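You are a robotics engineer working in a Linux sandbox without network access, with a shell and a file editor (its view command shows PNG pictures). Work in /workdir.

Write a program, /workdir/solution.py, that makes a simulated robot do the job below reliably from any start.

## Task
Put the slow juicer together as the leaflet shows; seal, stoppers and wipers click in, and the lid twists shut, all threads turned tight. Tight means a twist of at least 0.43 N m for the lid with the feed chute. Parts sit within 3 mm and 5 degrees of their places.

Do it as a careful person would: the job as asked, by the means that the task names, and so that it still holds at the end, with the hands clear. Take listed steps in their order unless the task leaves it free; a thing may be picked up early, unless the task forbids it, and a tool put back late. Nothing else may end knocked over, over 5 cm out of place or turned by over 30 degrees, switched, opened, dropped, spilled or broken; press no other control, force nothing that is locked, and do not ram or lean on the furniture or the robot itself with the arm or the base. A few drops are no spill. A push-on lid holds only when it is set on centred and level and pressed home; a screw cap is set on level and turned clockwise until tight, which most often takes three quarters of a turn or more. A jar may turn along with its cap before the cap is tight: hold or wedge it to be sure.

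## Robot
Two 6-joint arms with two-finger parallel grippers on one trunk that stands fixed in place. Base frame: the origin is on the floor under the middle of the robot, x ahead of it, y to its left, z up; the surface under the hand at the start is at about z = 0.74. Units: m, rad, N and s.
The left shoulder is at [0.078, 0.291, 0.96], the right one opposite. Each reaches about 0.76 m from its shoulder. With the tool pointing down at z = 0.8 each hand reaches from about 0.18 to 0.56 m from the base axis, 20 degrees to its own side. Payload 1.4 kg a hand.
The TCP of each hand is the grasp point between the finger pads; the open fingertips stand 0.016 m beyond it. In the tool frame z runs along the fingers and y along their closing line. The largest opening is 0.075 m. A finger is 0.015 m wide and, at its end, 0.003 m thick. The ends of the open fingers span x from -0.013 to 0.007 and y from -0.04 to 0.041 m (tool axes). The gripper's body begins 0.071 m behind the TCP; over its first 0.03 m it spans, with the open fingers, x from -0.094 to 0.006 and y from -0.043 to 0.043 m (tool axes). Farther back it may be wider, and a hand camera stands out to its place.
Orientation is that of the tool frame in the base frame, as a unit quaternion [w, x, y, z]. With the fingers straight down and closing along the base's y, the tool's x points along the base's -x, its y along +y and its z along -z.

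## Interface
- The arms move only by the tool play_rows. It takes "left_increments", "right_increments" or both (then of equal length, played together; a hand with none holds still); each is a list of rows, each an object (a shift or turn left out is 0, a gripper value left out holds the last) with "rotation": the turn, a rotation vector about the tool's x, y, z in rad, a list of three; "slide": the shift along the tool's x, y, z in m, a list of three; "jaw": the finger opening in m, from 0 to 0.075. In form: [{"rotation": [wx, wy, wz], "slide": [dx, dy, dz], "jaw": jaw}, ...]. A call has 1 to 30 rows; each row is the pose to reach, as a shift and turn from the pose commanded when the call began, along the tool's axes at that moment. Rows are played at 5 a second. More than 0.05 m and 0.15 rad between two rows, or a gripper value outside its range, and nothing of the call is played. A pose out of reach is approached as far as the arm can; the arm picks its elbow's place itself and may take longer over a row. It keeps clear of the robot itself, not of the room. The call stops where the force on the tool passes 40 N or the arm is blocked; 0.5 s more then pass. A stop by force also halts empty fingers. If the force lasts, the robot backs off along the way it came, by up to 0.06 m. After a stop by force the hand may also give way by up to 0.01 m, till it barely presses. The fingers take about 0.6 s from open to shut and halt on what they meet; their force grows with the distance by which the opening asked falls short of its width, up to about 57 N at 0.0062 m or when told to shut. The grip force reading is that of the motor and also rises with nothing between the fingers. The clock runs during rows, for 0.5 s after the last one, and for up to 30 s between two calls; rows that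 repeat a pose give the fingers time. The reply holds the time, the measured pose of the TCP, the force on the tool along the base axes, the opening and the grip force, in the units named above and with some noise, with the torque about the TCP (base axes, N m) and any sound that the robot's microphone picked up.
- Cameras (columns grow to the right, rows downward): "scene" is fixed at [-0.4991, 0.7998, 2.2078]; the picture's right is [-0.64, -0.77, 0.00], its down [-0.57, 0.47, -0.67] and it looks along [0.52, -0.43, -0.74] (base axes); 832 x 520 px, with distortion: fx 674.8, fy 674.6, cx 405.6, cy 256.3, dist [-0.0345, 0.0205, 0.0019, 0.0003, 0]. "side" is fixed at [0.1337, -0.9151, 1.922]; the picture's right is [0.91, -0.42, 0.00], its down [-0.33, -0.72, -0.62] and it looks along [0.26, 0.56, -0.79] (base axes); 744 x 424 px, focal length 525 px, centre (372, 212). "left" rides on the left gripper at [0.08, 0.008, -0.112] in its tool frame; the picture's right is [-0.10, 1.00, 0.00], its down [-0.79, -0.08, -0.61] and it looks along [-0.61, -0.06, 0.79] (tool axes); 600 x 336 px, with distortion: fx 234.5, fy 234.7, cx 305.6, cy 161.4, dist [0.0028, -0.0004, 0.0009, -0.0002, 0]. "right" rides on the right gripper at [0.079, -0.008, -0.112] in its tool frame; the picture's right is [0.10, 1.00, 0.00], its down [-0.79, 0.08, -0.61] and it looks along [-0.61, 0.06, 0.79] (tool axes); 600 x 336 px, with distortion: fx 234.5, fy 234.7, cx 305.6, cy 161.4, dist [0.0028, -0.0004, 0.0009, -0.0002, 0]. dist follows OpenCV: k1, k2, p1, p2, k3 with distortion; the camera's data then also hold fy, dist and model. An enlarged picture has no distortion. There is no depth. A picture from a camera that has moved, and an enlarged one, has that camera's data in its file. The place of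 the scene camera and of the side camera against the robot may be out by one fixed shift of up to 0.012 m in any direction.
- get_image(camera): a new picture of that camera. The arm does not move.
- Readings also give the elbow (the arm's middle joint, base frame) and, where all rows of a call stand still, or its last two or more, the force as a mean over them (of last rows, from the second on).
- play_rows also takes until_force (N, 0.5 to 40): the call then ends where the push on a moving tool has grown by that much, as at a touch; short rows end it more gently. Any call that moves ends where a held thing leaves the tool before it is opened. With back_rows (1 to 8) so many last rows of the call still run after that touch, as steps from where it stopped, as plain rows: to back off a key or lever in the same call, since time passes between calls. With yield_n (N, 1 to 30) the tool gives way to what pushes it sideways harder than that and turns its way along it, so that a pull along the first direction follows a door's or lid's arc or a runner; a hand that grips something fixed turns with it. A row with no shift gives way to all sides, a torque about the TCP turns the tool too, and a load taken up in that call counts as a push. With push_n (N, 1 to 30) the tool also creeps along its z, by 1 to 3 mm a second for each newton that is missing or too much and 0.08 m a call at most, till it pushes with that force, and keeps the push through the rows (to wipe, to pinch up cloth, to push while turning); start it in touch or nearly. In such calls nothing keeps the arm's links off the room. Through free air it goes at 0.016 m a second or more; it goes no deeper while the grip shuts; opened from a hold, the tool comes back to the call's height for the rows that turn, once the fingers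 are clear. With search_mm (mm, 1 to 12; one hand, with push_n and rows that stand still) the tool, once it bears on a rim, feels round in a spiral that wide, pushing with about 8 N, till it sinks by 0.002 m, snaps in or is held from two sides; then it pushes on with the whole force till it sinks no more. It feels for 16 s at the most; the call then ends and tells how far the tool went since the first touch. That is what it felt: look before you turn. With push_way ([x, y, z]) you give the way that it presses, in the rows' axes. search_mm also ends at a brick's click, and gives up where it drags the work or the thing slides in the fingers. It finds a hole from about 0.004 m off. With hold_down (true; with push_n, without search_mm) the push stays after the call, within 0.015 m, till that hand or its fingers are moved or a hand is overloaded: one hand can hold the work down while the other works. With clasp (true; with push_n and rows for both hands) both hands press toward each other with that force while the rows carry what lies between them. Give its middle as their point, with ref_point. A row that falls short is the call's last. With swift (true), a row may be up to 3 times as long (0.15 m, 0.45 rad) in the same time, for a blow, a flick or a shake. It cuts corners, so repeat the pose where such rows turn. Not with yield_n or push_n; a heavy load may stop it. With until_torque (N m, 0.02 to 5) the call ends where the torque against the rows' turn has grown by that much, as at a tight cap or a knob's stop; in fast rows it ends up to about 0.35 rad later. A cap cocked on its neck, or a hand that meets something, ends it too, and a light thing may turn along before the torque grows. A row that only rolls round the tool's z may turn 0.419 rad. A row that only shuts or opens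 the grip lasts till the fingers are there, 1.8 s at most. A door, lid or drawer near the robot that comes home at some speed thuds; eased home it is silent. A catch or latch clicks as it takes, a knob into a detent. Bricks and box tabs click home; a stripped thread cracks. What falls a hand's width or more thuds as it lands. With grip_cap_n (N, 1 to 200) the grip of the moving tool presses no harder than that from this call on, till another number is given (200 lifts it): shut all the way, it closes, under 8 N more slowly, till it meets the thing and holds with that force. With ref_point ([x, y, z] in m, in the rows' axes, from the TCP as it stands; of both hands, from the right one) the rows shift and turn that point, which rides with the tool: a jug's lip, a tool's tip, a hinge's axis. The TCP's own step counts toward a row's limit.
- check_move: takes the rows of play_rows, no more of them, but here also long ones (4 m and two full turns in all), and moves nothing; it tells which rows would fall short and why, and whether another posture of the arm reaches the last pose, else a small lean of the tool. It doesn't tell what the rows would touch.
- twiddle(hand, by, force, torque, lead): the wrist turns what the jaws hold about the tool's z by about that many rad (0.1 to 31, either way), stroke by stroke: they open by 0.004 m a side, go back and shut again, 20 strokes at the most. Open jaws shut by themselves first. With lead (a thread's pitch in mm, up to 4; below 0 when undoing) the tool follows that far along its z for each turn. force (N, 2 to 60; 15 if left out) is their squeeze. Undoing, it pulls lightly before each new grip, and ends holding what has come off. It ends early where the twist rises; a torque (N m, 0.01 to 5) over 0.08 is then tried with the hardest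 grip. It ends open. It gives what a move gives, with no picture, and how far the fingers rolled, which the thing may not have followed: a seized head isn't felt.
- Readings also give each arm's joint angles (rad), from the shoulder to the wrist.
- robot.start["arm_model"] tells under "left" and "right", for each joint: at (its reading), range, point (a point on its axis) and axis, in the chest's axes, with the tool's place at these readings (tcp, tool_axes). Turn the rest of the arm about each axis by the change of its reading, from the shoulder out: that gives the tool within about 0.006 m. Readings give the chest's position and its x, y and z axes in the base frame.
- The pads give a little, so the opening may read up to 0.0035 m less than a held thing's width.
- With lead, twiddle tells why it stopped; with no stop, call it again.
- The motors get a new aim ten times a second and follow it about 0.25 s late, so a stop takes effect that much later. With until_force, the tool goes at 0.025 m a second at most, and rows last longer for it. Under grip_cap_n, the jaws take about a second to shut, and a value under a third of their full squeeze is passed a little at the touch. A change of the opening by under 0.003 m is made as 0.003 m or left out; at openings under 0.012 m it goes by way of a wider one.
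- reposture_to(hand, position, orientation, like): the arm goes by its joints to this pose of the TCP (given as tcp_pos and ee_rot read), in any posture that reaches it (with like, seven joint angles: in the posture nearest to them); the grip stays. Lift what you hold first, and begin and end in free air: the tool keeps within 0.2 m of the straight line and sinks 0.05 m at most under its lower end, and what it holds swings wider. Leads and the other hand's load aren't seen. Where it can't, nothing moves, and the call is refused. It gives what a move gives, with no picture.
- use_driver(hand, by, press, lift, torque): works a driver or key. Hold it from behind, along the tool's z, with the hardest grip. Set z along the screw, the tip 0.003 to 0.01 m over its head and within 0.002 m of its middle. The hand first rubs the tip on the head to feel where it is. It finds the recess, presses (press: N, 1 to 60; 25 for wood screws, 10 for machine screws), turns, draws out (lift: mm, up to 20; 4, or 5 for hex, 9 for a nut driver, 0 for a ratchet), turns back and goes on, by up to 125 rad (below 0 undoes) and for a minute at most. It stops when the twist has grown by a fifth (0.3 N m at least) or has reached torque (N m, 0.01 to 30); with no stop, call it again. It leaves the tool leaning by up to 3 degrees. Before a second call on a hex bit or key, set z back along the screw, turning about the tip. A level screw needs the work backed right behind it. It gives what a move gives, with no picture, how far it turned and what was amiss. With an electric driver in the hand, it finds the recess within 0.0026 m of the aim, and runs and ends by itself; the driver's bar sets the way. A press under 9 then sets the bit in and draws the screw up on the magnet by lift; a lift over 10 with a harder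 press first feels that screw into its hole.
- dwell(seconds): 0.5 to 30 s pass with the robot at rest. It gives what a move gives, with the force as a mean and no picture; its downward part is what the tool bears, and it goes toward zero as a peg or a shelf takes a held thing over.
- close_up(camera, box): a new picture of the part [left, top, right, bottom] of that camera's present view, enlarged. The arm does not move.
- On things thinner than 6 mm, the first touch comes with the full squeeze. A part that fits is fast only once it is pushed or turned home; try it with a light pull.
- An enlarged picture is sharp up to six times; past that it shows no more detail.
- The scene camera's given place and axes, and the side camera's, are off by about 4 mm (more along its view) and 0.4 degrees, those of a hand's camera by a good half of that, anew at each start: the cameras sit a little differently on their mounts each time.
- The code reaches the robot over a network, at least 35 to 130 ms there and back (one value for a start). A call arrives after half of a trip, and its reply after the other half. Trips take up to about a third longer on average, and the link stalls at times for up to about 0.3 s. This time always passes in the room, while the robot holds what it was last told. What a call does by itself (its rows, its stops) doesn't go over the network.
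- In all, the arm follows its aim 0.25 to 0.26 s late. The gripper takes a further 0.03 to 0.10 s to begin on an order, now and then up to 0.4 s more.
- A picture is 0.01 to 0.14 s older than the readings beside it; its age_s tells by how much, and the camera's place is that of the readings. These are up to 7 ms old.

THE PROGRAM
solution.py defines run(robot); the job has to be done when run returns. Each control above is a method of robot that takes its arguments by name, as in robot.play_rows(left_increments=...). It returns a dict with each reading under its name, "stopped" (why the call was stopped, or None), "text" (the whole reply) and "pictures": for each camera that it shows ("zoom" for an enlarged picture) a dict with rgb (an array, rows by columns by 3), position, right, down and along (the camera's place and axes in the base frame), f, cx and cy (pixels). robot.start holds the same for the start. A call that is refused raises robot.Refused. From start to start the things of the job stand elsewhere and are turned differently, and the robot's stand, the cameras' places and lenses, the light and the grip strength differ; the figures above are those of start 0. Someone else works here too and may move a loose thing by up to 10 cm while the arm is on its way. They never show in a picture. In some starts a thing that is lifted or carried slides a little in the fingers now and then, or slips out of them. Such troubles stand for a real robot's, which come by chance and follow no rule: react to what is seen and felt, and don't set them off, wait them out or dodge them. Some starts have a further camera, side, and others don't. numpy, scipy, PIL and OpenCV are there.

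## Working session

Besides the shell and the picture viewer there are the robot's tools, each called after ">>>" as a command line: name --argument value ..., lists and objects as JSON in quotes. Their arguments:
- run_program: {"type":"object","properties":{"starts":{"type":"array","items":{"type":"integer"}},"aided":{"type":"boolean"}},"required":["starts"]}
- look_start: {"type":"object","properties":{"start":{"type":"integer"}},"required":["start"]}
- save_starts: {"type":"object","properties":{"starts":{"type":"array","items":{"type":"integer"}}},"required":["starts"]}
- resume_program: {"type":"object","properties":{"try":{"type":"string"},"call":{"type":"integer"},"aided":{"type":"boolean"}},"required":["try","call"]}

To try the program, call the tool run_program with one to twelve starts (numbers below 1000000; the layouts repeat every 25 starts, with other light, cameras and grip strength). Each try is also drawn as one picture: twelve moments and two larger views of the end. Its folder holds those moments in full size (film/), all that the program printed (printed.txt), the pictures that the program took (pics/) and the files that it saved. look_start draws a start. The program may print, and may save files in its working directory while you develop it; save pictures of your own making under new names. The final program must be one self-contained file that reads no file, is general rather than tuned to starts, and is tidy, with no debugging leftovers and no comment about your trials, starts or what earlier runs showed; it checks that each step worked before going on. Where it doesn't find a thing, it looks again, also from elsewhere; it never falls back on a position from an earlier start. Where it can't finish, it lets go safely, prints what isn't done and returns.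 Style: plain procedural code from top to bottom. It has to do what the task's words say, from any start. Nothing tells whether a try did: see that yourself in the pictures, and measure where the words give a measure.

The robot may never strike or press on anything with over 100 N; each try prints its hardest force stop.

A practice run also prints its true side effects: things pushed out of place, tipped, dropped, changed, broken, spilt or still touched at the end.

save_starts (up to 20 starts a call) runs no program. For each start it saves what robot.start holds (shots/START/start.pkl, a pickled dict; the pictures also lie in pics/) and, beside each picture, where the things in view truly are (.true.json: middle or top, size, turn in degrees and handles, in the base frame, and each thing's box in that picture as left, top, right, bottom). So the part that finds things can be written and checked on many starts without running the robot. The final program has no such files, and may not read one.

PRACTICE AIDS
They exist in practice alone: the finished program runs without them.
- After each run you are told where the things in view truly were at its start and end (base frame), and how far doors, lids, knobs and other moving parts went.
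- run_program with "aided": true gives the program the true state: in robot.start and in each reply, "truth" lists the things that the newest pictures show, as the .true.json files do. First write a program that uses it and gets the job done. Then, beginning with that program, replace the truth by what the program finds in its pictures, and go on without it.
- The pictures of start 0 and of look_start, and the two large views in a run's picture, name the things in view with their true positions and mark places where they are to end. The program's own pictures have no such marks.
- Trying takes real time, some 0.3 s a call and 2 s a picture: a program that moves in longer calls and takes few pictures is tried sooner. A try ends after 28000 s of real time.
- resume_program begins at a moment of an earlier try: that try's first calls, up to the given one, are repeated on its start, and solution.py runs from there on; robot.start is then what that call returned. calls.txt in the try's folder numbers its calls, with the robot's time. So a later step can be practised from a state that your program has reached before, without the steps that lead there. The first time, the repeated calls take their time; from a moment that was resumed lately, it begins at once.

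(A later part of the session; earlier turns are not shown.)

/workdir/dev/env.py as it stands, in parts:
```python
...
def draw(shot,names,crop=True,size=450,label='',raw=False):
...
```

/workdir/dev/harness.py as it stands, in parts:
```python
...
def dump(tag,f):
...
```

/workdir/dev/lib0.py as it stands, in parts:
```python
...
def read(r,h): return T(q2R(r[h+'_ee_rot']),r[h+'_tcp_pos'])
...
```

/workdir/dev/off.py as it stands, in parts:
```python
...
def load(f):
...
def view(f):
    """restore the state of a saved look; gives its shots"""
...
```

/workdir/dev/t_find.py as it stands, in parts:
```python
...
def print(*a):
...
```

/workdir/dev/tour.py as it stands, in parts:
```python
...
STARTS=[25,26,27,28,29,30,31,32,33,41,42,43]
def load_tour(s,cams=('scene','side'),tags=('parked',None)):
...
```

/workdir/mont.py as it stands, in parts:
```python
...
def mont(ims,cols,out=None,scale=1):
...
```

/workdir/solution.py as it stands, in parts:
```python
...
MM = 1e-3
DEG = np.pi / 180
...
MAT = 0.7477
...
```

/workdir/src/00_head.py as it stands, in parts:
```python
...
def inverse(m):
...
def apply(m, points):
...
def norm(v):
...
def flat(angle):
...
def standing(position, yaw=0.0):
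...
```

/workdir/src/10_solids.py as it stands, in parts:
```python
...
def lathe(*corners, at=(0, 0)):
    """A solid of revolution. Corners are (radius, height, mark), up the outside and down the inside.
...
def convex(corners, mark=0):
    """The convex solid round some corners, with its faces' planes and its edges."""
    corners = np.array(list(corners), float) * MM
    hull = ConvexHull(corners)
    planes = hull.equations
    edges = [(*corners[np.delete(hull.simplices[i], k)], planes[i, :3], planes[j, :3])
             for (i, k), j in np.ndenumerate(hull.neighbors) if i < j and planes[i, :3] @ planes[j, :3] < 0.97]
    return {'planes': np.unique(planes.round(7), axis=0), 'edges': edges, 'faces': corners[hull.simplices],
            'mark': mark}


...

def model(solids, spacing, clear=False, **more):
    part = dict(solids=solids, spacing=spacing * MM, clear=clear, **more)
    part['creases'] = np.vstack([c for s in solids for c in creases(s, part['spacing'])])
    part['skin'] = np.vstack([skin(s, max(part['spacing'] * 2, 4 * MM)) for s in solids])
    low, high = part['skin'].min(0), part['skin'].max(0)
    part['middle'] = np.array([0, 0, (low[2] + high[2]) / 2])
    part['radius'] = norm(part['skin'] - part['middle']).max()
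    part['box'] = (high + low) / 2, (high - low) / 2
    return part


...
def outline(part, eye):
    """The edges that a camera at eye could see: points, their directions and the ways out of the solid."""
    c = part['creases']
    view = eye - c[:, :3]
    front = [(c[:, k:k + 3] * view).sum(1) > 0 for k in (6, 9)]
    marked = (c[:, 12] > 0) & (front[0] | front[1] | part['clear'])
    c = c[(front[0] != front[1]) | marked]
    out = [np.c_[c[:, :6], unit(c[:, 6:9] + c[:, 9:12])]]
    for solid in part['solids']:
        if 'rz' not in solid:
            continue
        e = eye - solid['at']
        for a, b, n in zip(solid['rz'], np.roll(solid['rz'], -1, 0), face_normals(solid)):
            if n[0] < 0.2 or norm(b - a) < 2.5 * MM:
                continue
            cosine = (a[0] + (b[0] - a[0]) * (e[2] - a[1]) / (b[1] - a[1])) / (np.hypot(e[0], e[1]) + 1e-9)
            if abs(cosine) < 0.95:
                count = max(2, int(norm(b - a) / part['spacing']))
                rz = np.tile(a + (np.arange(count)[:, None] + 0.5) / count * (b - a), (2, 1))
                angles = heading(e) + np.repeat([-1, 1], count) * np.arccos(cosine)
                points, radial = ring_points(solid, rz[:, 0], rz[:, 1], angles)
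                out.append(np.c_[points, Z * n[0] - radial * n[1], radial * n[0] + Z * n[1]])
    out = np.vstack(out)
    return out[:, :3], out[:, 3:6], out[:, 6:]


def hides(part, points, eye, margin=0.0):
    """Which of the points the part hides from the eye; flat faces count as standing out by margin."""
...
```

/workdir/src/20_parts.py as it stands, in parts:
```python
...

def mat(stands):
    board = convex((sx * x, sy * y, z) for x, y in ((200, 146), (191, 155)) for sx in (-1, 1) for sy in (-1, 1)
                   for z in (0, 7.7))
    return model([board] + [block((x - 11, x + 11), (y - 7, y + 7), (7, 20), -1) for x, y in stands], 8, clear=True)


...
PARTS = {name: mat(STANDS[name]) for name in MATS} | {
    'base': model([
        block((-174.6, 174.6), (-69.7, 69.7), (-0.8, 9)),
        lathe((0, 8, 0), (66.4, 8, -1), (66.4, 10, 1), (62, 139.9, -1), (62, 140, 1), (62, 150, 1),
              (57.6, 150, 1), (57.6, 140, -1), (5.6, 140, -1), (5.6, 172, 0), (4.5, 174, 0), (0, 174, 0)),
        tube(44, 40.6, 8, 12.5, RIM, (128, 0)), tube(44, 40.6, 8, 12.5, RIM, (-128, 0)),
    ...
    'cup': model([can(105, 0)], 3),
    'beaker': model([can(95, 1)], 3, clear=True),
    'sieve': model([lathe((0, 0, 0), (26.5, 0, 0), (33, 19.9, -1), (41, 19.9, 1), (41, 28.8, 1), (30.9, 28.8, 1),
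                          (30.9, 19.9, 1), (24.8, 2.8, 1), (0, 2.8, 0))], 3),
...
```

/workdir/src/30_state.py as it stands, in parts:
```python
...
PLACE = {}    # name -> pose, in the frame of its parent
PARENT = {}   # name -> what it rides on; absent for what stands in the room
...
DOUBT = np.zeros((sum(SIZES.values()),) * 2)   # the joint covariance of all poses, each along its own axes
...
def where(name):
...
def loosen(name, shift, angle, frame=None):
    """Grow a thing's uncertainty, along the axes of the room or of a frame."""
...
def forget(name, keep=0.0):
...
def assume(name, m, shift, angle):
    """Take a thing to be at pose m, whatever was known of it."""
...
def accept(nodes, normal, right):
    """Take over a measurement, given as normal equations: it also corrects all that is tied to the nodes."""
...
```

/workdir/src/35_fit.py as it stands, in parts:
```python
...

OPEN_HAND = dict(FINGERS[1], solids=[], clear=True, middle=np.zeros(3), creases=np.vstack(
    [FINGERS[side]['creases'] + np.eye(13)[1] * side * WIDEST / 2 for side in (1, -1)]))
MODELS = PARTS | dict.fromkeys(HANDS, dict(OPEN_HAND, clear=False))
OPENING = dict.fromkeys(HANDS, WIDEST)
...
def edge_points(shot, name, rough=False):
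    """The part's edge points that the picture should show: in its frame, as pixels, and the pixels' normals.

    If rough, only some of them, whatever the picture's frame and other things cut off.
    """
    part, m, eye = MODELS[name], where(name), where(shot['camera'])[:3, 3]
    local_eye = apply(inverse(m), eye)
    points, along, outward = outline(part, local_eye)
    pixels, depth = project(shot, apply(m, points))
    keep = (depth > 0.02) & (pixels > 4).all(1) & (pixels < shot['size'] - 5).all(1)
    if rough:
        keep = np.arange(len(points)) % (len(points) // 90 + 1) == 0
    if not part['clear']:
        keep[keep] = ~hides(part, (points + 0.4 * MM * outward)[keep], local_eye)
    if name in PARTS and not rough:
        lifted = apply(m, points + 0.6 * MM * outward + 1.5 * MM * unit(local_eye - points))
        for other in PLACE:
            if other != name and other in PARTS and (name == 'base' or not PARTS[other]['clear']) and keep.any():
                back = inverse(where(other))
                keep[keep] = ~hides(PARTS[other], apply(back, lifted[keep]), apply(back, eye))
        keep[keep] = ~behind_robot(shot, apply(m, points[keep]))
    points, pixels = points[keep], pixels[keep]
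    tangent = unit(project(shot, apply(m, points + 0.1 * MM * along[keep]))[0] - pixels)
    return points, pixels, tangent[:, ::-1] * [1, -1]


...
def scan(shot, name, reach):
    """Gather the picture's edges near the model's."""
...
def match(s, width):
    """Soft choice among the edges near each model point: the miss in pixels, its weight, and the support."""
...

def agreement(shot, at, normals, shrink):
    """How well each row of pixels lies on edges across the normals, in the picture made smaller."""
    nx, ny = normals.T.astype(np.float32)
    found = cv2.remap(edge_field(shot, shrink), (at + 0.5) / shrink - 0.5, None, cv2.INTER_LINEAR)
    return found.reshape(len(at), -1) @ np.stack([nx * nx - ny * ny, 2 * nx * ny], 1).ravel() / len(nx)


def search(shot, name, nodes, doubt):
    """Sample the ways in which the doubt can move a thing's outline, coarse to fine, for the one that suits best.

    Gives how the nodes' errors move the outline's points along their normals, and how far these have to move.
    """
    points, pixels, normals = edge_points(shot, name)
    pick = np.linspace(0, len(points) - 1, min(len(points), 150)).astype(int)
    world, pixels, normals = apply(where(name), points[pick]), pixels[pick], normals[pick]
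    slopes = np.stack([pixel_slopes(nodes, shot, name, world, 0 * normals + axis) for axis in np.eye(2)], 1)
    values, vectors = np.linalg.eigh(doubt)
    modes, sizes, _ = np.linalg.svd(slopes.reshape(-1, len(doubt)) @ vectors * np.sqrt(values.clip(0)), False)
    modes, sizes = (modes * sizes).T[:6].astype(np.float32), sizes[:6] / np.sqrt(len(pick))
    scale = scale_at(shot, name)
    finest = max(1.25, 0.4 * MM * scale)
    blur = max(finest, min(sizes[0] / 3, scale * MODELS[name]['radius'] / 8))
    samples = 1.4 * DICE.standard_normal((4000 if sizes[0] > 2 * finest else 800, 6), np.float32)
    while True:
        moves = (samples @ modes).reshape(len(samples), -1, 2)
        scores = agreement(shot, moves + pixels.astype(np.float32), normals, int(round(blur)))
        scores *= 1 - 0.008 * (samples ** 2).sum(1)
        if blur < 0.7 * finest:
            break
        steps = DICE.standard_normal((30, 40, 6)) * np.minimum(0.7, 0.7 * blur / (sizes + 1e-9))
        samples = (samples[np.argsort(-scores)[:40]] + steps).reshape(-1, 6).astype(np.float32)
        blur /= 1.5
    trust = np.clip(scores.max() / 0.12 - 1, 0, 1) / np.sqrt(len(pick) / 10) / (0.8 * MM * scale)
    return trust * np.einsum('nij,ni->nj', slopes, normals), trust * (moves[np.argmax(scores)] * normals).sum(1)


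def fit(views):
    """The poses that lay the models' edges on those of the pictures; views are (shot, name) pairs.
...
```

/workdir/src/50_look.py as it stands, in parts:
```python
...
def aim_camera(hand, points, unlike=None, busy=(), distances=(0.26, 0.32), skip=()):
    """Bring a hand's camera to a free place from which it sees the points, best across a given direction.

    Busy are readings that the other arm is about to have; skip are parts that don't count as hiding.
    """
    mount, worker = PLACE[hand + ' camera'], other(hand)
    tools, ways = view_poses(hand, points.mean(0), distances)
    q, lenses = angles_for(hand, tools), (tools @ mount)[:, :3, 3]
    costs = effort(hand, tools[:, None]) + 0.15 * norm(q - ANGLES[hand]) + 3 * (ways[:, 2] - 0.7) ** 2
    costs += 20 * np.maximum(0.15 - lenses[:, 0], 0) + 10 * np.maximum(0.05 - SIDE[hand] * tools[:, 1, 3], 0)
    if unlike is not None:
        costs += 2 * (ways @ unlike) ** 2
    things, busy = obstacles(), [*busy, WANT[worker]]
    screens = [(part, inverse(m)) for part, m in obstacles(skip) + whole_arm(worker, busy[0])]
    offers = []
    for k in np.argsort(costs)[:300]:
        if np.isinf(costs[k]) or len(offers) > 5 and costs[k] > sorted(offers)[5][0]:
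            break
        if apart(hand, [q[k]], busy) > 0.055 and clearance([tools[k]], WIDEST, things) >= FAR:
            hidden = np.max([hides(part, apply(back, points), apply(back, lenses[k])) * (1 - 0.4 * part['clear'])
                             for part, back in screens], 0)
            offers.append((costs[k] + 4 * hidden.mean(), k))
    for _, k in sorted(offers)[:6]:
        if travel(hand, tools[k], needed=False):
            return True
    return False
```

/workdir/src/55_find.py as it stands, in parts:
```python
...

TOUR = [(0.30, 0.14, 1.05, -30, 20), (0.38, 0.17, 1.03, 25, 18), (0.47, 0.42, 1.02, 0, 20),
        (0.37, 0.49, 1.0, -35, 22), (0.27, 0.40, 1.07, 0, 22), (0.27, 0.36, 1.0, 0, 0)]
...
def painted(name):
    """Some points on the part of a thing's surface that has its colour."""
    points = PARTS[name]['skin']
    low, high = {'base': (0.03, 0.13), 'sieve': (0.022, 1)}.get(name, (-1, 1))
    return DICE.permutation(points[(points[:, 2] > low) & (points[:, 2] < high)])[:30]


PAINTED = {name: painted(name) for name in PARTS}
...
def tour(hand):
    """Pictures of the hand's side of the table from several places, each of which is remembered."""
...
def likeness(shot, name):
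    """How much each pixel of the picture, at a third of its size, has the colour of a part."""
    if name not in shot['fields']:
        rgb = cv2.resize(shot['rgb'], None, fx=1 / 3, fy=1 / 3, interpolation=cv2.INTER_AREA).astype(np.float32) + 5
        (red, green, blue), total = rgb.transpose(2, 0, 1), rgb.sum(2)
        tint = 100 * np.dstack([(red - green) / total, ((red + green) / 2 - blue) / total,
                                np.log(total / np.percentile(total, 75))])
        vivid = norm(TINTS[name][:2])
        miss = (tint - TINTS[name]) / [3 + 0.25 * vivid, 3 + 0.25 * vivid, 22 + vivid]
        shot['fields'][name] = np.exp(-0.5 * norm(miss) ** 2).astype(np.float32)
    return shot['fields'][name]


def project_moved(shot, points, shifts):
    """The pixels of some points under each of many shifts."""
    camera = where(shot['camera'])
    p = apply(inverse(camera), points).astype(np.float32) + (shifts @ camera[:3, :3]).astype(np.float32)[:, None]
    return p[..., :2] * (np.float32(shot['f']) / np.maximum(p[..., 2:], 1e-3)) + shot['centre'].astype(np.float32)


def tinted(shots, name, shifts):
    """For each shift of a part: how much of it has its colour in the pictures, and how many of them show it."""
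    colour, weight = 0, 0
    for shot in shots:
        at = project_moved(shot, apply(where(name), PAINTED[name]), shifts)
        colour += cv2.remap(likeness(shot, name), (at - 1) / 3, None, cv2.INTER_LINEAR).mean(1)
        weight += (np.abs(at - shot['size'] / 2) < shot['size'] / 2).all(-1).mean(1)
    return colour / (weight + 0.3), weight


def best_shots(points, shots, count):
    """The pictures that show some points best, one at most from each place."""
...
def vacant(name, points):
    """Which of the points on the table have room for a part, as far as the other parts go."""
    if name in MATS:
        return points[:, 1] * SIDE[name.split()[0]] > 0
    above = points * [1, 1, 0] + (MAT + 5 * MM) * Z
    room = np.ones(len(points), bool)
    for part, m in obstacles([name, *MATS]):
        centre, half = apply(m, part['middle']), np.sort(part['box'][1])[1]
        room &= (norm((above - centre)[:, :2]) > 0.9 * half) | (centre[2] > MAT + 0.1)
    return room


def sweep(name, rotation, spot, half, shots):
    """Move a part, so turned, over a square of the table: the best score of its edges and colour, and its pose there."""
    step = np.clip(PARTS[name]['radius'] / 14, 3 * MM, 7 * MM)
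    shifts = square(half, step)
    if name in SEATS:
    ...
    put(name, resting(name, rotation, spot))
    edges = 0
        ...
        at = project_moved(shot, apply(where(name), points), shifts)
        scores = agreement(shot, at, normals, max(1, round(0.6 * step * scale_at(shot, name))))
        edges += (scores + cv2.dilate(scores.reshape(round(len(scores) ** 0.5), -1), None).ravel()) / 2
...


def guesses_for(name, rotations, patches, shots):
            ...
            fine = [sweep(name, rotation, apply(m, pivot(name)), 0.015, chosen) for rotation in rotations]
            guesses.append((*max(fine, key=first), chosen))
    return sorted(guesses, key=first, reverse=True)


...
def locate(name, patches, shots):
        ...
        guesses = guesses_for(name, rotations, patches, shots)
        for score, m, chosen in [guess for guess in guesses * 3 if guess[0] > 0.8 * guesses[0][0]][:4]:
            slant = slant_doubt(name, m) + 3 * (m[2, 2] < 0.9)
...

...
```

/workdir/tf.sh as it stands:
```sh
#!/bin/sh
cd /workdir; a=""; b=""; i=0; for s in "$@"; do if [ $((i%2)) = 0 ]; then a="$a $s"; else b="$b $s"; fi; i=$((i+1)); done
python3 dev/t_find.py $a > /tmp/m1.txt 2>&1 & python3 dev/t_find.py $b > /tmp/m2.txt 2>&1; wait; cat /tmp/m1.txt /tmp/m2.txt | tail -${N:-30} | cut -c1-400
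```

```bash
cd /workdir && python3 - <<'E'
p='src/55_find.py'; s=open(p).read()
s=s.replace('''            guesses.append((*max(fine, key=first), chosen))
''','''            guesses += [(*guess, chosen) for k, guess in enumerate(fine)
                        if guess[0] >= max(fine[k - 1][0], fine[(k + 1) % len(fine)][0])]
''')
s=s.replace("{'base': (0.03, 0.13), 'sieve': (0.022, 1)}","{'base': (0.03, 0.13), 'sieve': (0.022, 1), 'brush': (0, 0.088)}")
s=s.replace("[guess for guess in guesses * 3 if guess[0] > 0.8 * guesses[0][0]][:4]","[guess for guess in guesses * 3 if guess[0] > 0.75 * guesses[0][0]][:6]")
open(p,'w').write(s)
E
V=frame,brush python3 -m cProfile -o /tmp/prof dev/t_find.py 30 | cut -c1-150; python3 -c "
import pstats; pstats.Stats('/tmp/prof').sort_stats('cumtime').print_stats(28)" | awk 'NR>9{print $1,$2,$4,$6}' | sed 's/<string>:[0-9]*//' | tr '\n' '|'
```

```text
   guess brush 0 0.337 0.69 [ 0.41 -0.27  0.75] [0.73 0.65 0.7  0.85 0.7  0.65 0.71 0.25]
   guess brush 0 0.285 0.46 [ 0.41 -0.29  0.75] [0.71 0.68 0.48 0.24 0.35 0.19 0.54]
   guess brush 0 0.284 0.33 [ 0.41 -0.25  0.75] [0.5  0.39 0.13 0.26 0.5  0.37 0.51 0.07]
   guess brush 0 0.337 0.69 [ 0.41 -0.27  0.75] [0.83 0.71 0.67 0.26 0.64 0.71 0.74 0.72]
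   guess brush 0 0.285 0.64 [ 0.41 -0.29  0.75] [0.68 0.71 0.63 0.72 0.6  0.57 0.52]
   guess brush 0 0.284 0.55 [ 0.41 -0.25  0.75] [0.59 0.65 0.62 0.39 0.55 0.45 0.41 0.59]
located brush 1.03
   guess frame 0 0.251 0.59 [0.53 0.46 0.77] [0.68 0.55 0.65 0.63 0.61 0.64 0.43]
   guess frame 0 0.232 0.49 [0.53 0.46 0.77] [0.37 0.53 0.47 0.42 0.55 0.54 0.49]
   guess frame 0 0.214 0.48 [0.53 0.46 0.77] [0.41 0.5  0.53 0.37 0.52 0.46 0.53]
   guess frame 0 0.251 0.59 [0.53 0.46 0.77] [0.63 0.68 0.64 0.43 0.55 0.65 0.61]
   guess frame 0 0.232 0.48 [0.53 0.46 0.77] [0.5  0.55 0.38 0.51 0.53 0.48 0.39]
   guess frame 0 0.214 0.48 [0.53 0.46 0.77] [0.41 0.53 0.37 0.45 0.52 0.53 0.5 ]
located frame 0.84
30 64s [-3.  1.  0.] brush:s1.03 e4 t89/90 y0 | drum:s0.54 e3 t0/0 y1 | pusher:s0.87 e4 t86/85 y0
```

```bash
cd /workdir && python3 - <<'E'
p='src/55_find.py'; s=open(p).read()
s=s.replace('''    """The pixels of some points under each of many shifts."""
    camera = where(shot['camera'])
    p = apply(inverse(camera), points).astype(np.float32) + (shifts @ camera[:3, :3]).astype(np.float32)[:, None]
    return p[..., :2] * (np.float32(shot['f']) / np.maximum(p[..., 2:], 1e-3)) + shot['centre'].astype(np.float32)
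''','''    """The columns and rows of some points under each of many shifts."""
    camera = where(shot['camera'])
    x, y, z = (np.add.outer(np.float32(a), np.float32(b))
               for a, b in zip((shifts @ camera[:3, :3]).T, apply(inverse(camera), points).T))
    zoom = float(shot['f']) / np.maximum(z, 1e-3)
    return x * zoom + float(shot['centre'][0]), y * zoom + float(shot['centre'][1])
''')
s=s.replace('''    colour, weight = 0, 0
    for shot in shots:
        at = project_moved(shot, apply(where(name), PAINTED[name]), shifts)
        colour += cv2.remap(likeness(shot, name), (at - 1) / 3, None, cv2.INTER_LINEAR).mean(1)
        weight += (np.abs(at - shot['size'] / 2) < shot['size'] / 2).all(-1).mean(1)
    return colour / (weight + 0.3), weight
''','''    colour, weight = 0, 0
    for shot in shots:
        columns, rows = project_moved(shot, apply(where(name), PAINTED[name]), shifts)
        found = cv2.remap(likeness(shot, name), (columns - 1) / 3, (rows - 1) / 3, cv2.INTER_NEAREST)
        colour, weight = colour + found.mean(1), weight + (found > 0).mean(1)
    return colour / (weight + 0.3), weight
''')
s=s.replace("np.exp(-0.5 * norm(miss) ** 2).astype(np.float32)","np.float32(np.exp(-0.5 * norm(miss) ** 2) + 0.001)")
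s=s.replace("scores = agreement(shot, at, normals,","scores = agreement(shot, *at, normals,")
s=s.replace("[guess for guess in guesses * 3 if guess[0] > 0.75 * guesses[0][0]][:6]","[guess for guess in guesses[:4] + guesses[:1] if guess[0] > 0.75 * guesses[0][0]]")
open(p,'w').write(s)
p='src/35_fit.py'; s=open(p).read()
s=s.replace("def agreement(shot, at, normals, shrink):","def agreement(shot, columns, rows, normals, shrink):")
s=s.replace("(at + 0.5) / shrink - 0.5, None, cv2.INTER_LINEAR)\n    return found.reshape(len(at), -1)","(columns + 0.5) / shrink - 0.5, (rows + 0.5) / shrink - 0.5, cv2.INTER_LINEAR)\n    return found.reshape(len(rows), -1)")
s=s.replace("scores = agreement(shot, moves + pixels.astype(np.float32), normals, int(round(blur)))","scores = agreement(shot, *(moves[..., k] + np.float32(pixels[:, k]) for k in (0, 1)), normals, round(blur))")
open(p,'w').write(s)
E
./tf.sh 25 26 27 28 29 30 31 32 33 41 42 43;  CAMS=scene ./tf.sh 25 26 27 28 29 30 31 32 33 41 42 43
```

```text
25 34s [ 2. -1.  0.] brush:s1.02 e4 t90/90 y0 | drum:s0.59 e1 t0/0 y0 | wiper 1:s0.78 e3 t1/0 y6 | wiper 2:s0.8 e3 t1/0 y9
27 32s [ 1.  1. -0.] wiper 2:s0.8 e1 t1/0 y8
29 32s [-3.  2.  0.] brush:s0.98 e4 t90/90 y0 | wiper 1:s0.77 e1 t0/0 y6
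31 32s [-5.  2.  0.] brush:s1.0 e5 t91/90 y0 | drum:s0.52 e2 t0/0 y0
33 33s [-2.  2. -0.] drum:s0.57 e1 t0/0 y1 | auger:s0.51 e4 t1/0 y0 | pusher:s0.73 e2 t81/85 y0
42 45s [-5.  4.  0.] brush:s0.82 e6 t90/90 y0 | drum:MISSING(0.33) | wiper 2:s0.65 e548 t91/0 y60 | auger:s0.66 e3 t7/0 y0 | funnel:s0.56 e2 t14/15 y0
26 35s [-2.  4. -1.] brush:s1.0 e5 t91/90 y0 | funnel:s0.54 e1 t11/11 y0
28 30s [-3.  1.  0.] wiper 2:s0.8 e2 t0/0 y7 | funnel:s0.59 e2 t14/14 y0
30 29s [-0. -3. -1.] drum:s0.54 e3 t0/0 y1
32 26s [-1. -1. -0.] brush:s1.0 e7 t92/90 y0 | wiper 2:s0.84 e1 t0/0 y10 | funnel:s0.57 e2 t1/0 y0
41 32s [-3.  3.  0.] brush:s1.07 e4 t90/90 y0
43 41s [-4. -1.  0.] drum:s0.47 e2 t0/0 y1
25 31s [ 2. -1. -0.] brush:s0.99 e5 t90/90 y0 | drum:s0.59 e1 t0/0 y0 | wiper 1:s0.78 e3 t1/0 y7 | wiper 2:s0.8 e1 t1/0 y9
27 31s [-1.  1. -0.] brush:s1.01 e6 t92/90 y0 | auger:s0.64 e3 t8/15 y0
29 31s [-3.  2.  0.] brush:s0.98 e4 t90/90 y0 | juice stopper:s0.9 e0 t62/66 y0 | wiper 1:s0.78 e1 t0/0 y6 | wiper 2:s0.78 e1 t0/0 y10
31 35s [-4.  5.  0.] brush:s0.98 e5 t91/90 y0 | drum:s0.49 e2 t0/0 y0 | wiper 2:s0.82 e2 t1/0 y6
33 33s [-1. -1. -0.] wiper 2:s0.72 e3 t1/0 y10 | auger:s0.54 e2 t95/0 y0 | pusher:s0.77 e3 t79/85 y0
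42 35s [-5.  1. -0.] drum:MISSING(0.39) | funnel:s0.54 e2 t14/15 y0
26 34s [-2.  2. -0.] auger:s0.51 e4 t4/13 y0 | funnel:s0.57 e1 t10/11 y0
28 27s [-2.  1.  1.] brush:s1.05 e7 t90/90 y0 | wiper 2:s0.81 e14 t1/0 y6 | funnel:s0.56 e1 t14/14 y0
30 34s [-1.  0.  0.] brush:s0.94 e4 t90/90 y0 | drum:MISSING(0.41) | funnel:s0.56 e3 t1/0 y0
32 27s [-0.  1. -0.] brush:s1.07 e6 t91/90 y0
41 31s [-1.  1.  1.] right mat:s0.57 | brush:s0.95 e8 t92/90 y1
43 36s [-4. -2.  0.] drum:s0.46 e2 t0/0 y1
```

```bash
cd /workdir && cat > /tmp/a.py <<'E'
exec(open('/workdir/dev/tour.py').read())
ims=[]
for s in (42,30,43):
    shots=load_tour(s); PLACE.update(pickle.load(open(f'tours/{s}_ref.pkl','rb')))
    ch=best_shots(apply(where('drum'),PAINTED['drum']),shots,8)
    for sh in (ch+ch)[:6]: ims.append(draw(sh,['drum'],size=270,label=f"{s} {sh['camera']}",raw=len(ims)%2))
mont(ims,6,'v/a.png')
E
python3 /tmp/a.py; V=drum ./tf.sh 42 | cut -c1-150
```

```text
   guess drum 0 0.083 0.25 [0.66 0.33 0.79] [0.3  0.25 0.13 0.27 0.27 0.22 0.2  0.28]
   guess drum 0 0.076 0.24 [0.66 0.32 0.79] [0.23 0.28 0.12 0.26 0.24 0.28 0.26 0.19]
   guess drum 0 0.073 0.24 [0.66 0.32 0.79] [0.21 0.23 0.23 0.26 0.22 0.27 0.14 0.28]
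   guess drum 0 0.071 0.23 [0.66 0.32 0.79] [0.18 0.22 0.23 0.28 0.22 0.25 0.12 0.27]
   guess drum 0 0.083 0.32 [0.66 0.33 0.79] [0.33 0.31 0.35 0.34 0.31 0.24 0.38 0.2 ]
   guess drum 1 0.073 0.15 [0.66 0.33 0.79] [0.16 0.13 0.18 0.15 0.14 0.15 0.16 0.13]
   guess drum 1 0.072 0.16 [0.66 0.33 0.79] [0.21 0.16 0.17 0.13 0.14 0.2  0.16 0.17]
   guess drum 1 0.07 0.17 [0.66 0.33 0.79] [0.21 0.16 0.16 0.17 0.13 0.14 0.21 0.2 ]
   guess drum 1 0.069 0.17 [0.66 0.33 0.79] [0.17 0.14 0.15 0.17 0.2  0.13 0.16 0.2 ]
   guess drum 1 0.073 0.17 [0.66 0.33 0.79] [0.19 0.19 0.15 0.15 0.13 0.14 0.16 0.25]
located drum 0.4
42 40s [-5.  0. -1.] brush:s0.96 e4 t90/90 y0 | drum:MISSING(0.4) | auger:s0.61 e3 t8/0 y0 | funnel:s0.55 e2 t15/15 y0
```

View /workdir/v/a.png

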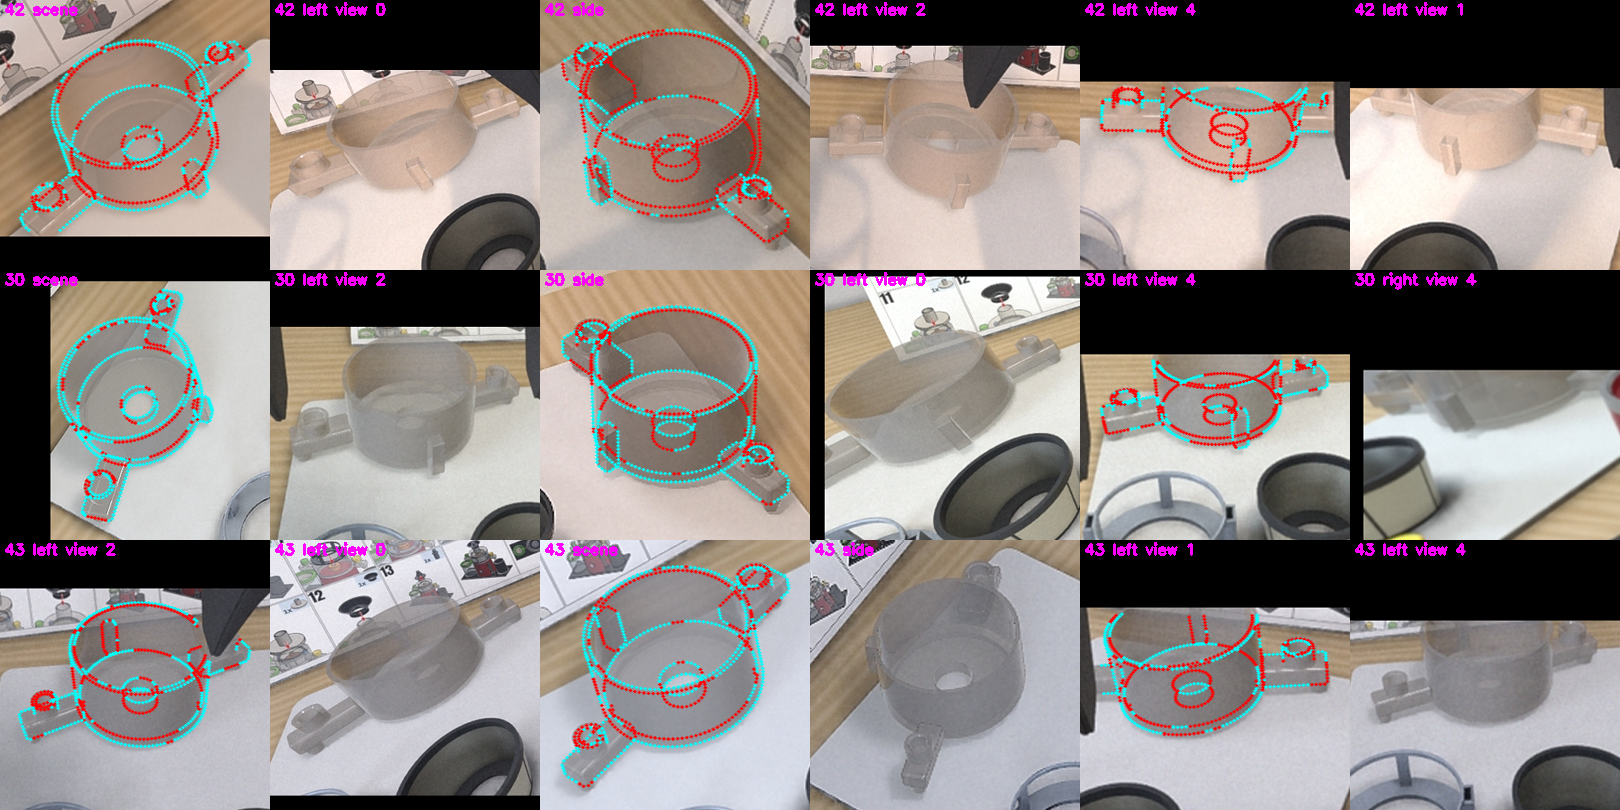

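```bash
cd /workdir && cat > /tmp/a.py <<'E'
exec(open('/workdir/dev/tour.py').read())
R={}
def stats(tag,n,sh):
    s=scan(sh,n,0.002)
    if not s: return
    sup=match(s,0)[3]; eye=apply(inverse(where(n)),where(sh['camera'])[:3,3]); P,_,out=outline(PARTS[n],eye)
    idx=np.argmin(norm(s['points'][:,None]-P),1); hid=hides(PARTS[n],s['points']+0.4*MM*out[idx],eye)
    rz=np.c_[norm(s['points'][:,:2]),s['points'][:,2]]/MM
    for p,h,x in zip(rz,hid,sup):
        rings=[tuple((c/MM).round(1)) for c in PARTS[n]['solids'][0]['rz']]
        k=[c for c in rings if norm(np.array(c)-p)<0.15]; R.setdefault((n,str([float(v) for v in k[0]]) if k else 'other'),{}).setdefault((tag,bool(h)),[]).append(x)
for s in STARTS:
    shots=load_tour(s); PLACE.clear(); PLACE.update(pickle.load(open(f'tours/{s}_found.pkl','rb')))
    for n in('drum','lid','beaker'):
        if n in PLACE:
            for sh in best_shots(apply(where(n),PAINTED[n]),[x for x in shots if x['camera']!='side'],6): stats('far',n,sh)
for f in sorted(glob.glob('runs/0[23]*_start1/views/*.pkl')):
    d=pickle.load(open(f,'rb'))
    if any(n in d['support'] for n in('drum','lid','beaker')) and len(d['support'])<3:
        shots,sup=view(f)
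        if 'left mat' not in PLACE: pass
        for sh in shots:
            for n in sh['names']:
                if n in('drum','lid','beaker') and (sup[n] or 0)>0.3 and 'camera' in sh['camera']: stats('near',n,sh)
for k in sorted(R): print(k,' '.join(f"{t}{'H' if h else 'V'}:{np.mean(v):.2f}({len(v)//100})" for (t,h),v in sorted(R[k].items()) if len(v)>100))
E
python3 /tmp/a.py
```

```text
('beaker', '[35.4, 95.0]') farV:0.39(47) nearV:0.59(2)
('beaker', '[37.9, 0.0]') farV:0.54(22) farH:0.36(26) nearV:0.44(1) nearH:0.41(8)
('beaker', '[37.9, 95.0]') farV:0.54(50) nearV:0.32(6)
('beaker', 'other') farV:0.42(40) nearV:0.73(13)
('drum', '[16.9, 0.0]') farV:0.79(2) farH:0.27(15) nearV:0.57(1) nearH:0.17(11)
('drum', '[16.9, 15.0]') farV:0.56(6) farH:0.35(10) nearV:0.68(4) nearH:0.43(5)
('drum', '[60.0, 15.0]') farV:0.61(20) farH:0.32(39) nearV:0.61(17) nearH:0.31(33)
('drum', '[60.0, 76.0]') farV:0.36(55) nearV:0.55(57) nearH:0.35(1)
('drum', '[64.0, 10.3]') farV:0.62(24) farH:0.25(4) nearV:0.68(12) nearH:0.21(3)
('drum', '[64.0, 76.0]') farV:0.54(58) nearV:0.62(62)
('drum', 'other') farV:0.45(101) farH:0.29(40) nearV:0.49(54) nearH:0.26(51)
('lid', '[19.3, 75.0]') farV:0.35(18) nearV:0.34(5)
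('lid', '[22.4, 75.0]') farV:0.45(21) nearV:0.40(5)
('lid', '[68.0, 0.0]') farV:0.58(32) nearV:0.40(3)
('lid', '[68.0, 15.5]') farV:0.59(65) farH:0.25(8) nearV:0.63(15) nearH:0.23(2)
('lid', 'other') farV:0.60(25) nearV:0.43(7)
```

```bash
cd /workdir && python3 - <<'E'
p='src/10_solids.py'; s=open(p).read()
s=s.replace("def model(solids, spacing, clear=False, **more):\n    part = dict(solids=solids, spacing=spacing * MM, clear=clear, **more)","def model(solids, spacing, clear=0):\n    \"\"\"A part made of solids. Clear is 1 if other things show through it, and 2 if its own far edges do, too.\"\"\"\n    part = dict(solids=solids, spacing=spacing * MM, clear=clear)")
s=s.replace("(front[0] | front[1] | part['clear'])","(front[0] | front[1] | (part['clear'] > 1))")
open(p,'w').write(s)
p='src/20_parts.py'; s=open(p).read()
s=s.replace("3, clear=True),\n    'sieve'","3, clear=2),\n    'sieve'").replace("clear=True","clear=1")
open(p,'w').write(s)
p='src/35_fit.py'; s=open(p).read()
s=s.replace("    if not part['clear']:\n","    if part['clear'] < 2:\n").replace("solids=[], clear=True, ","solids=[], ").replace("dict(OPEN_HAND, clear=False)","OPEN_HAND")
open(p,'w').write(s)
p='src/50_look.py'; s=open(p).read()
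s=s.replace("(1 - 0.4 * part['clear'])","0.6 ** part['clear']")
open(p,'w').write(s)
p='src/55_find.py'; s=open(p).read()
s=s.replace('''        centre, half = apply(m, part['middle']), np.sort(part['box'][1])[1]
        room &= (norm((above - centre)[:, :2]) > 0.9 * half) | (centre[2] > MAT + 0.1)''','''        centre, half = apply(m, part['middle']), part['box'][1][:2].min() + PARTS[name]['box'][1].min()
        room &= (norm((points - centre)[:, :2]) > max(0.7 * half, 0.014)) | (centre[2] > MAT + 0.1)''')
s=s.replace("    above = points * [1, 1, 0] + (MAT + 5 * MM) * Z\n","")
s=s.replace("(0.47, 0.42, 1.02, 0, 20)","(0.48, 0.40, 1.02, 0, 30)")
open(p,'w').write(s)
E
cat > /tmp/a.py <<'E'
exec(open('/workdir/dev/tour.py').read())
ims=[]
for f in sorted(glob.glob('runs/032_start1/views/*.pkl')):
    d=pickle.load(open(f,'rb'))
    if 'auger' in d['support'] and len(d['support'])<3:
        shots,sup=view(f)
        for sh in shots:
            if 'camera' in sh['camera']: ims.append(draw(sh,['auger'],size=330,label=f[-7:-4]+sh['camera'],raw=1))
ims=[ims[i] for i in (0,2,3,5,7)]
for s in (25,43):
    shots=load_tour(s); PLACE.update(pickle.load(open(f'tours/{s}_ref.pkl','rb')))
    for sh in best_shots(apply(where('auger'),PAINTED['auger']),shots,3): ims.append(draw(sh,['auger'],size=330,label=f"{s} {sh['camera']}",raw=1))
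ims=[cv2.convertScaleAbs(255*(i/255.)**0.6) for i in ims[:10]]
mont(ims,5,'v/a.png')
E
python3 /tmp/a.py
```

```text
(no output)
```

View /workdir/v/a.png

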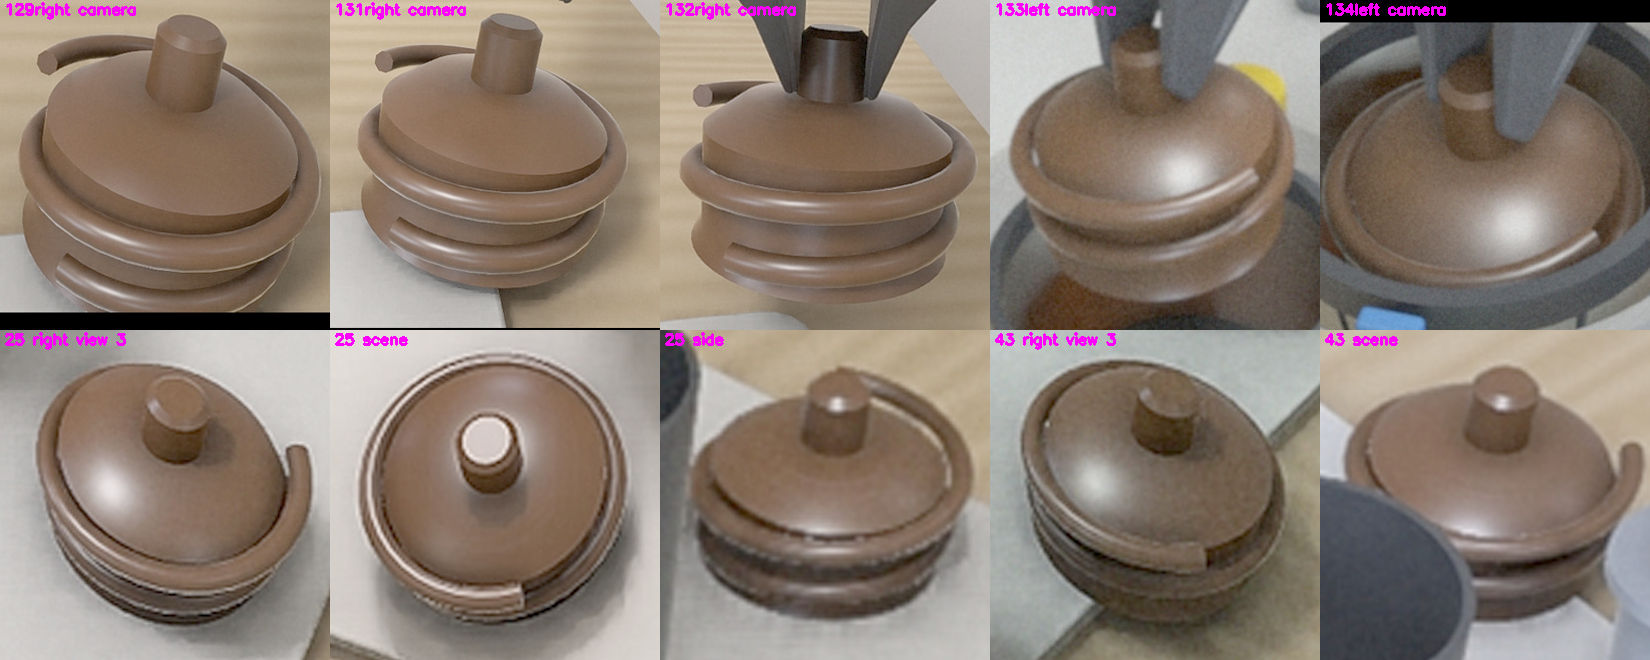

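```bash
cd /workdir && python3 - <<'E'
p='src/10_solids.py'; s=open(p).read()
s=s.replace("if i < j and planes[i, :3] @ planes[j, :3] < 0.97]\n","if i < j and planes[i, :3] @ planes[j, :3] < 0.97]\n    edges = [edge for edge in edges if norm(edge[0] - edge[1]) > 2.9 * MM]\n")
open(p,'w').write(s)
p='src/20_parts.py'; s=open(p).read()
s=s.replace('''def mat(stands):''','''def coil(start, end, degrees, wire):
    """A wire wound from one radius and height to another."""
    count = round(degrees / 20) + 1
    rings = [[flat(angle) * (radius + wire * np.cos(a)) + Z * (height + wire * np.sin(a)) for a in np.arange(6) * np.pi / 3]
             for angle, (radius, height) in zip(np.linspace(0, degrees * DEG, count), np.linspace(start, end, count))]
    return [convex(a + b) for a, b in zip(rings, rings[1:])]


def mat(stands):''')
open(p,'w').write(s)
E
cat > dev/auger.py <<'E'
exec(open('/workdir/dev/tour.py').read())
P=dict(r0=29,z0=8,r1=34,z1=32,deg=650,w=2.6,rb=30.2,rt=28,zt=27.3,rm=18,zm=31.5,zk=33.8,rk=7.8,zc=48,rc=6)
if os.path.exists('dev/auger.json'): P.update(json.load(open('dev/auger.json')))
def build(P):
    PARTS['auger']=MODELS['auger']=model([lathe((0,0,0),(P['rb'],0,0),(P['rt'],P['zt'],1),(P['rm'],P['zm'],-1),(P['rk'],P['zk'],1),(P['rk'],P['zc'],0),(P['rc'],50,1),(0,50,0))]+coil((P['r0'],P['z0']),(P['r1'],P['z1']),P['deg'],P['w']),2)
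import json
build(P); G=[]
for f in sorted(glob.glob('runs/032_start1/views/*.pkl')):
    d=pickle.load(open(f,'rb'))
    if 'auger' in d['support'] and len(d['support'])<3 and f[-7:-4] in('129','131','132','133'):
        shots,sup=view(f); G.append(dict(shots=[s for s in shots if 'camera' in s['camera']],state=(dict(PLACE),dict(PARENT))))
for s in (25,43,27,41):
    shots=load_tour(s); PLACE.update(pickle.load(open(f'tours/{s}_ref.pkl','rb'))); G.append(dict(shots=best_shots(apply(where('auger'),PAINTED['auger']),shots,4),state=(dict(PLACE),dict(PARENT))))
def use(g): PLACE.clear(); PLACE.update(g['state'][0]); PARENT.clear(); PARENT.update(g['state'][1]); DOUBT[:]=0
def refit(g,yaws,sd):
    use(g); m0=where('auger'); best=(0,)
    for y in yaws:
        assume('auger',m0@standing(None,y*DEG),sd,(sd*1.5,sd*1.5,10))
        for sh in g['shots'][1:]: forget(sh['camera']); loosen(sh['camera'],1,0.05)
        r=fit([(sh,'auger') for sh in g['shots']])
        if r['support'].mean()>best[0]: best=(r['support'].mean(),y,r)
    assume('auger',m0@standing(None,best[1]*DEG),sd,(sd*1.5,sd*1.5,10)); accept(*best[2]['equations']); g['state']=(dict(PLACE),dict(PARENT)); return best[0]
def score(w):
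    t=0
    for g in G:
        use(g); t+=np.mean([match(s,w)[3].mean() for s in (scan(sh,'auger',0.003) for sh in g['shots']) if s])
    return t/len(G)
print([round(refit(g,range(0,360,30),1.5),2) for g in G])
for it,(w,k) in enumerate([(0.8*MM,1),(0.6*MM,0.7),(0.4*MM,0.5),(0.3*MM,0.3),(0.3*MM,0.2)]):
    cur=score(w)
    for n in P:
        for sg in(1,-1):
            moved=False
            while True:
                Q=dict(P); Q[n]+=sg*k*(15 if n=='deg' else 0.3 if n=='w' else 0.8); Q['w']=min(Q['w'],2.85); build(Q); s=score(w)
                if s<=cur+1e-4: break
                P,cur,moved=Q,s,True
            if moved: break
    build(P); print(round(cur,3),{a:round(b,1) for a,b in P.items()},[round(float(refit(g,(-30,0,30) if it!=1 else range(0,360,30),1.5)),2) for g in G],flush=True)
json.dump(P,open('dev/auger.json','w'))
ims=[]
for g in G: use(g); ims.append(draw(g['shots'][0],['auger'],size=330))
mont([cv2.convertScaleAbs(255*(i/255.)**0.7) for i in ims],4,'v/a.png')
E
timeout 570 python3 dev/auger.py | tail -3
```

```text
Traceback (most recent call last):
  File "/workdir/dev/auger.py", line 28, in <module>
    print([round(refit(g,range(0,360,30),1.5),2) for g in G])
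                 ~~~~~^^^^^^^^^^^^^^^^^^^^^^^
  File "/workdir/dev/auger.py", line 22, in refit
    assume('auger',m0@standing(None,best[1]*DEG),sd,(sd*1.5,sd*1.5,10)); accept(*best[2]['equations']); g['state']=(dict(PLACE),dict(PARENT)); return best[0]
                                    ~~~~^^^
IndexError: tuple index out of range
```

View /workdir/v/a.png

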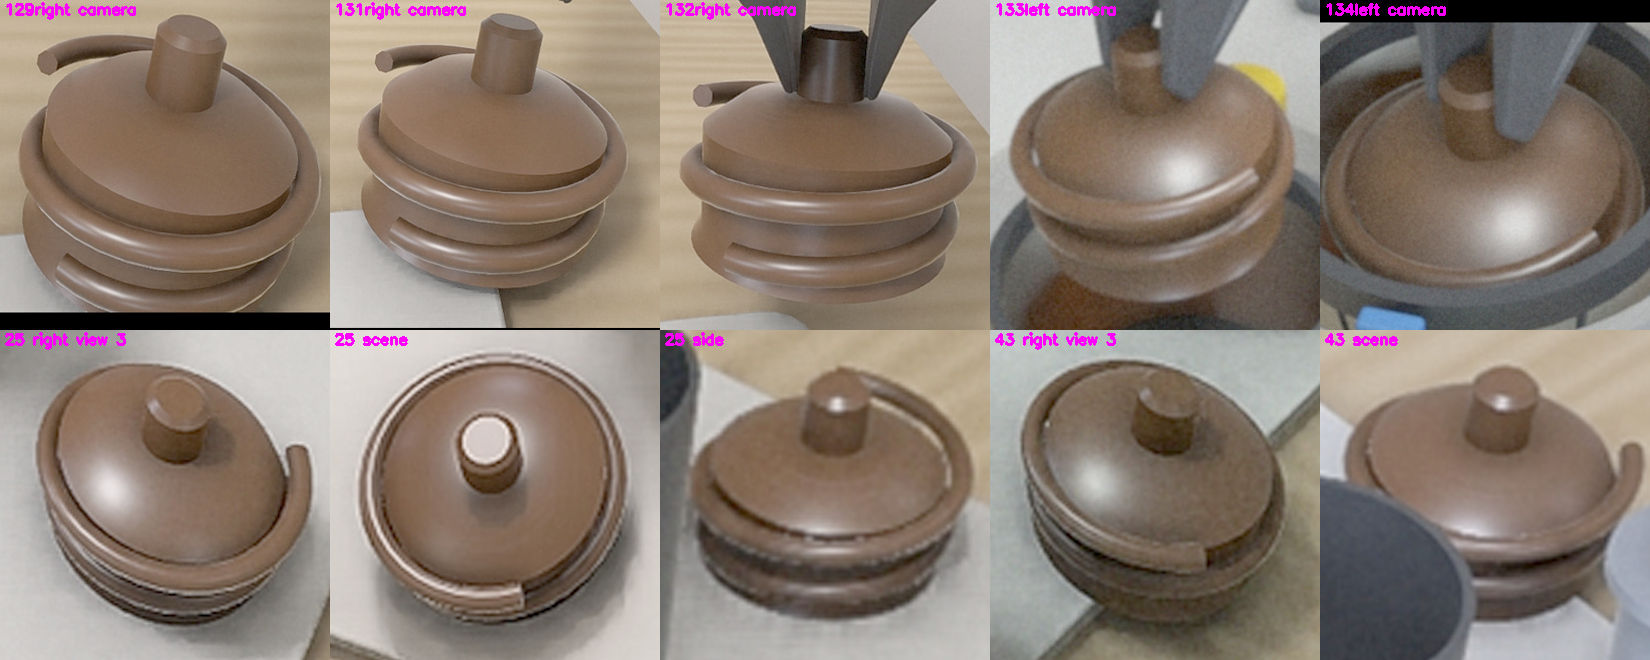

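```bash
cd /workdir && sed -i "s/state=(dict(PLACE),dict(PARENT))))$/state=({n:where(n) for n in PLACE if n not in ARMS},{})))/" dev/auger.py && timeout 575 python3 dev/auger.py | tail -3
```

```text
0.577 {'r0': 29, 'z0': 7.4, 'r1': 34, 'z1': 32, 'deg': 639.5, 'w': 2.9, 'rb': 29.6, 'rt': 28.8, 'zt': 26.5, 'rm': 22.4, 'zm': 31.5, 'zk': 34.2, 'rk': 7.8, 'zc': 48, 'rc': 6} [0.58, 0.58, 0.56, 0.48, 0.57, 0.53, 0.56, 0.55]
0.562 {'r0': 28.8, 'z0': 7.4, 'r1': 34, 'z1': 32, 'deg': 639.5, 'w': 2.9, 'rb': 29.6, 'rt': 28.8, 'zt': 26.3, 'rm': 22.6, 'zm': 31.5, 'zk': 34.2, 'rk': 7.8, 'zc': 48.2, 'rc': 6} [0.59, 0.63, 0.6, 0.49, 0.57, 0.54, 0.56, 0.54]
0.567 {'r0': 28.8, 'z0': 7.4, 'r1': 34, 'z1': 32, 'deg': 639.5, 'w': 2.9, 'rb': 29.6, 'rt': 28.8, 'zt': 26.3, 'rm': 22.6, 'zm': 31.5, 'zk': 34.2, 'rk': 7.8, 'zc': 48.1, 'rc': 6} [0.59, 0.62, 0.6, 0.49, 0.57, 0.54, 0.56, 0.55]
```

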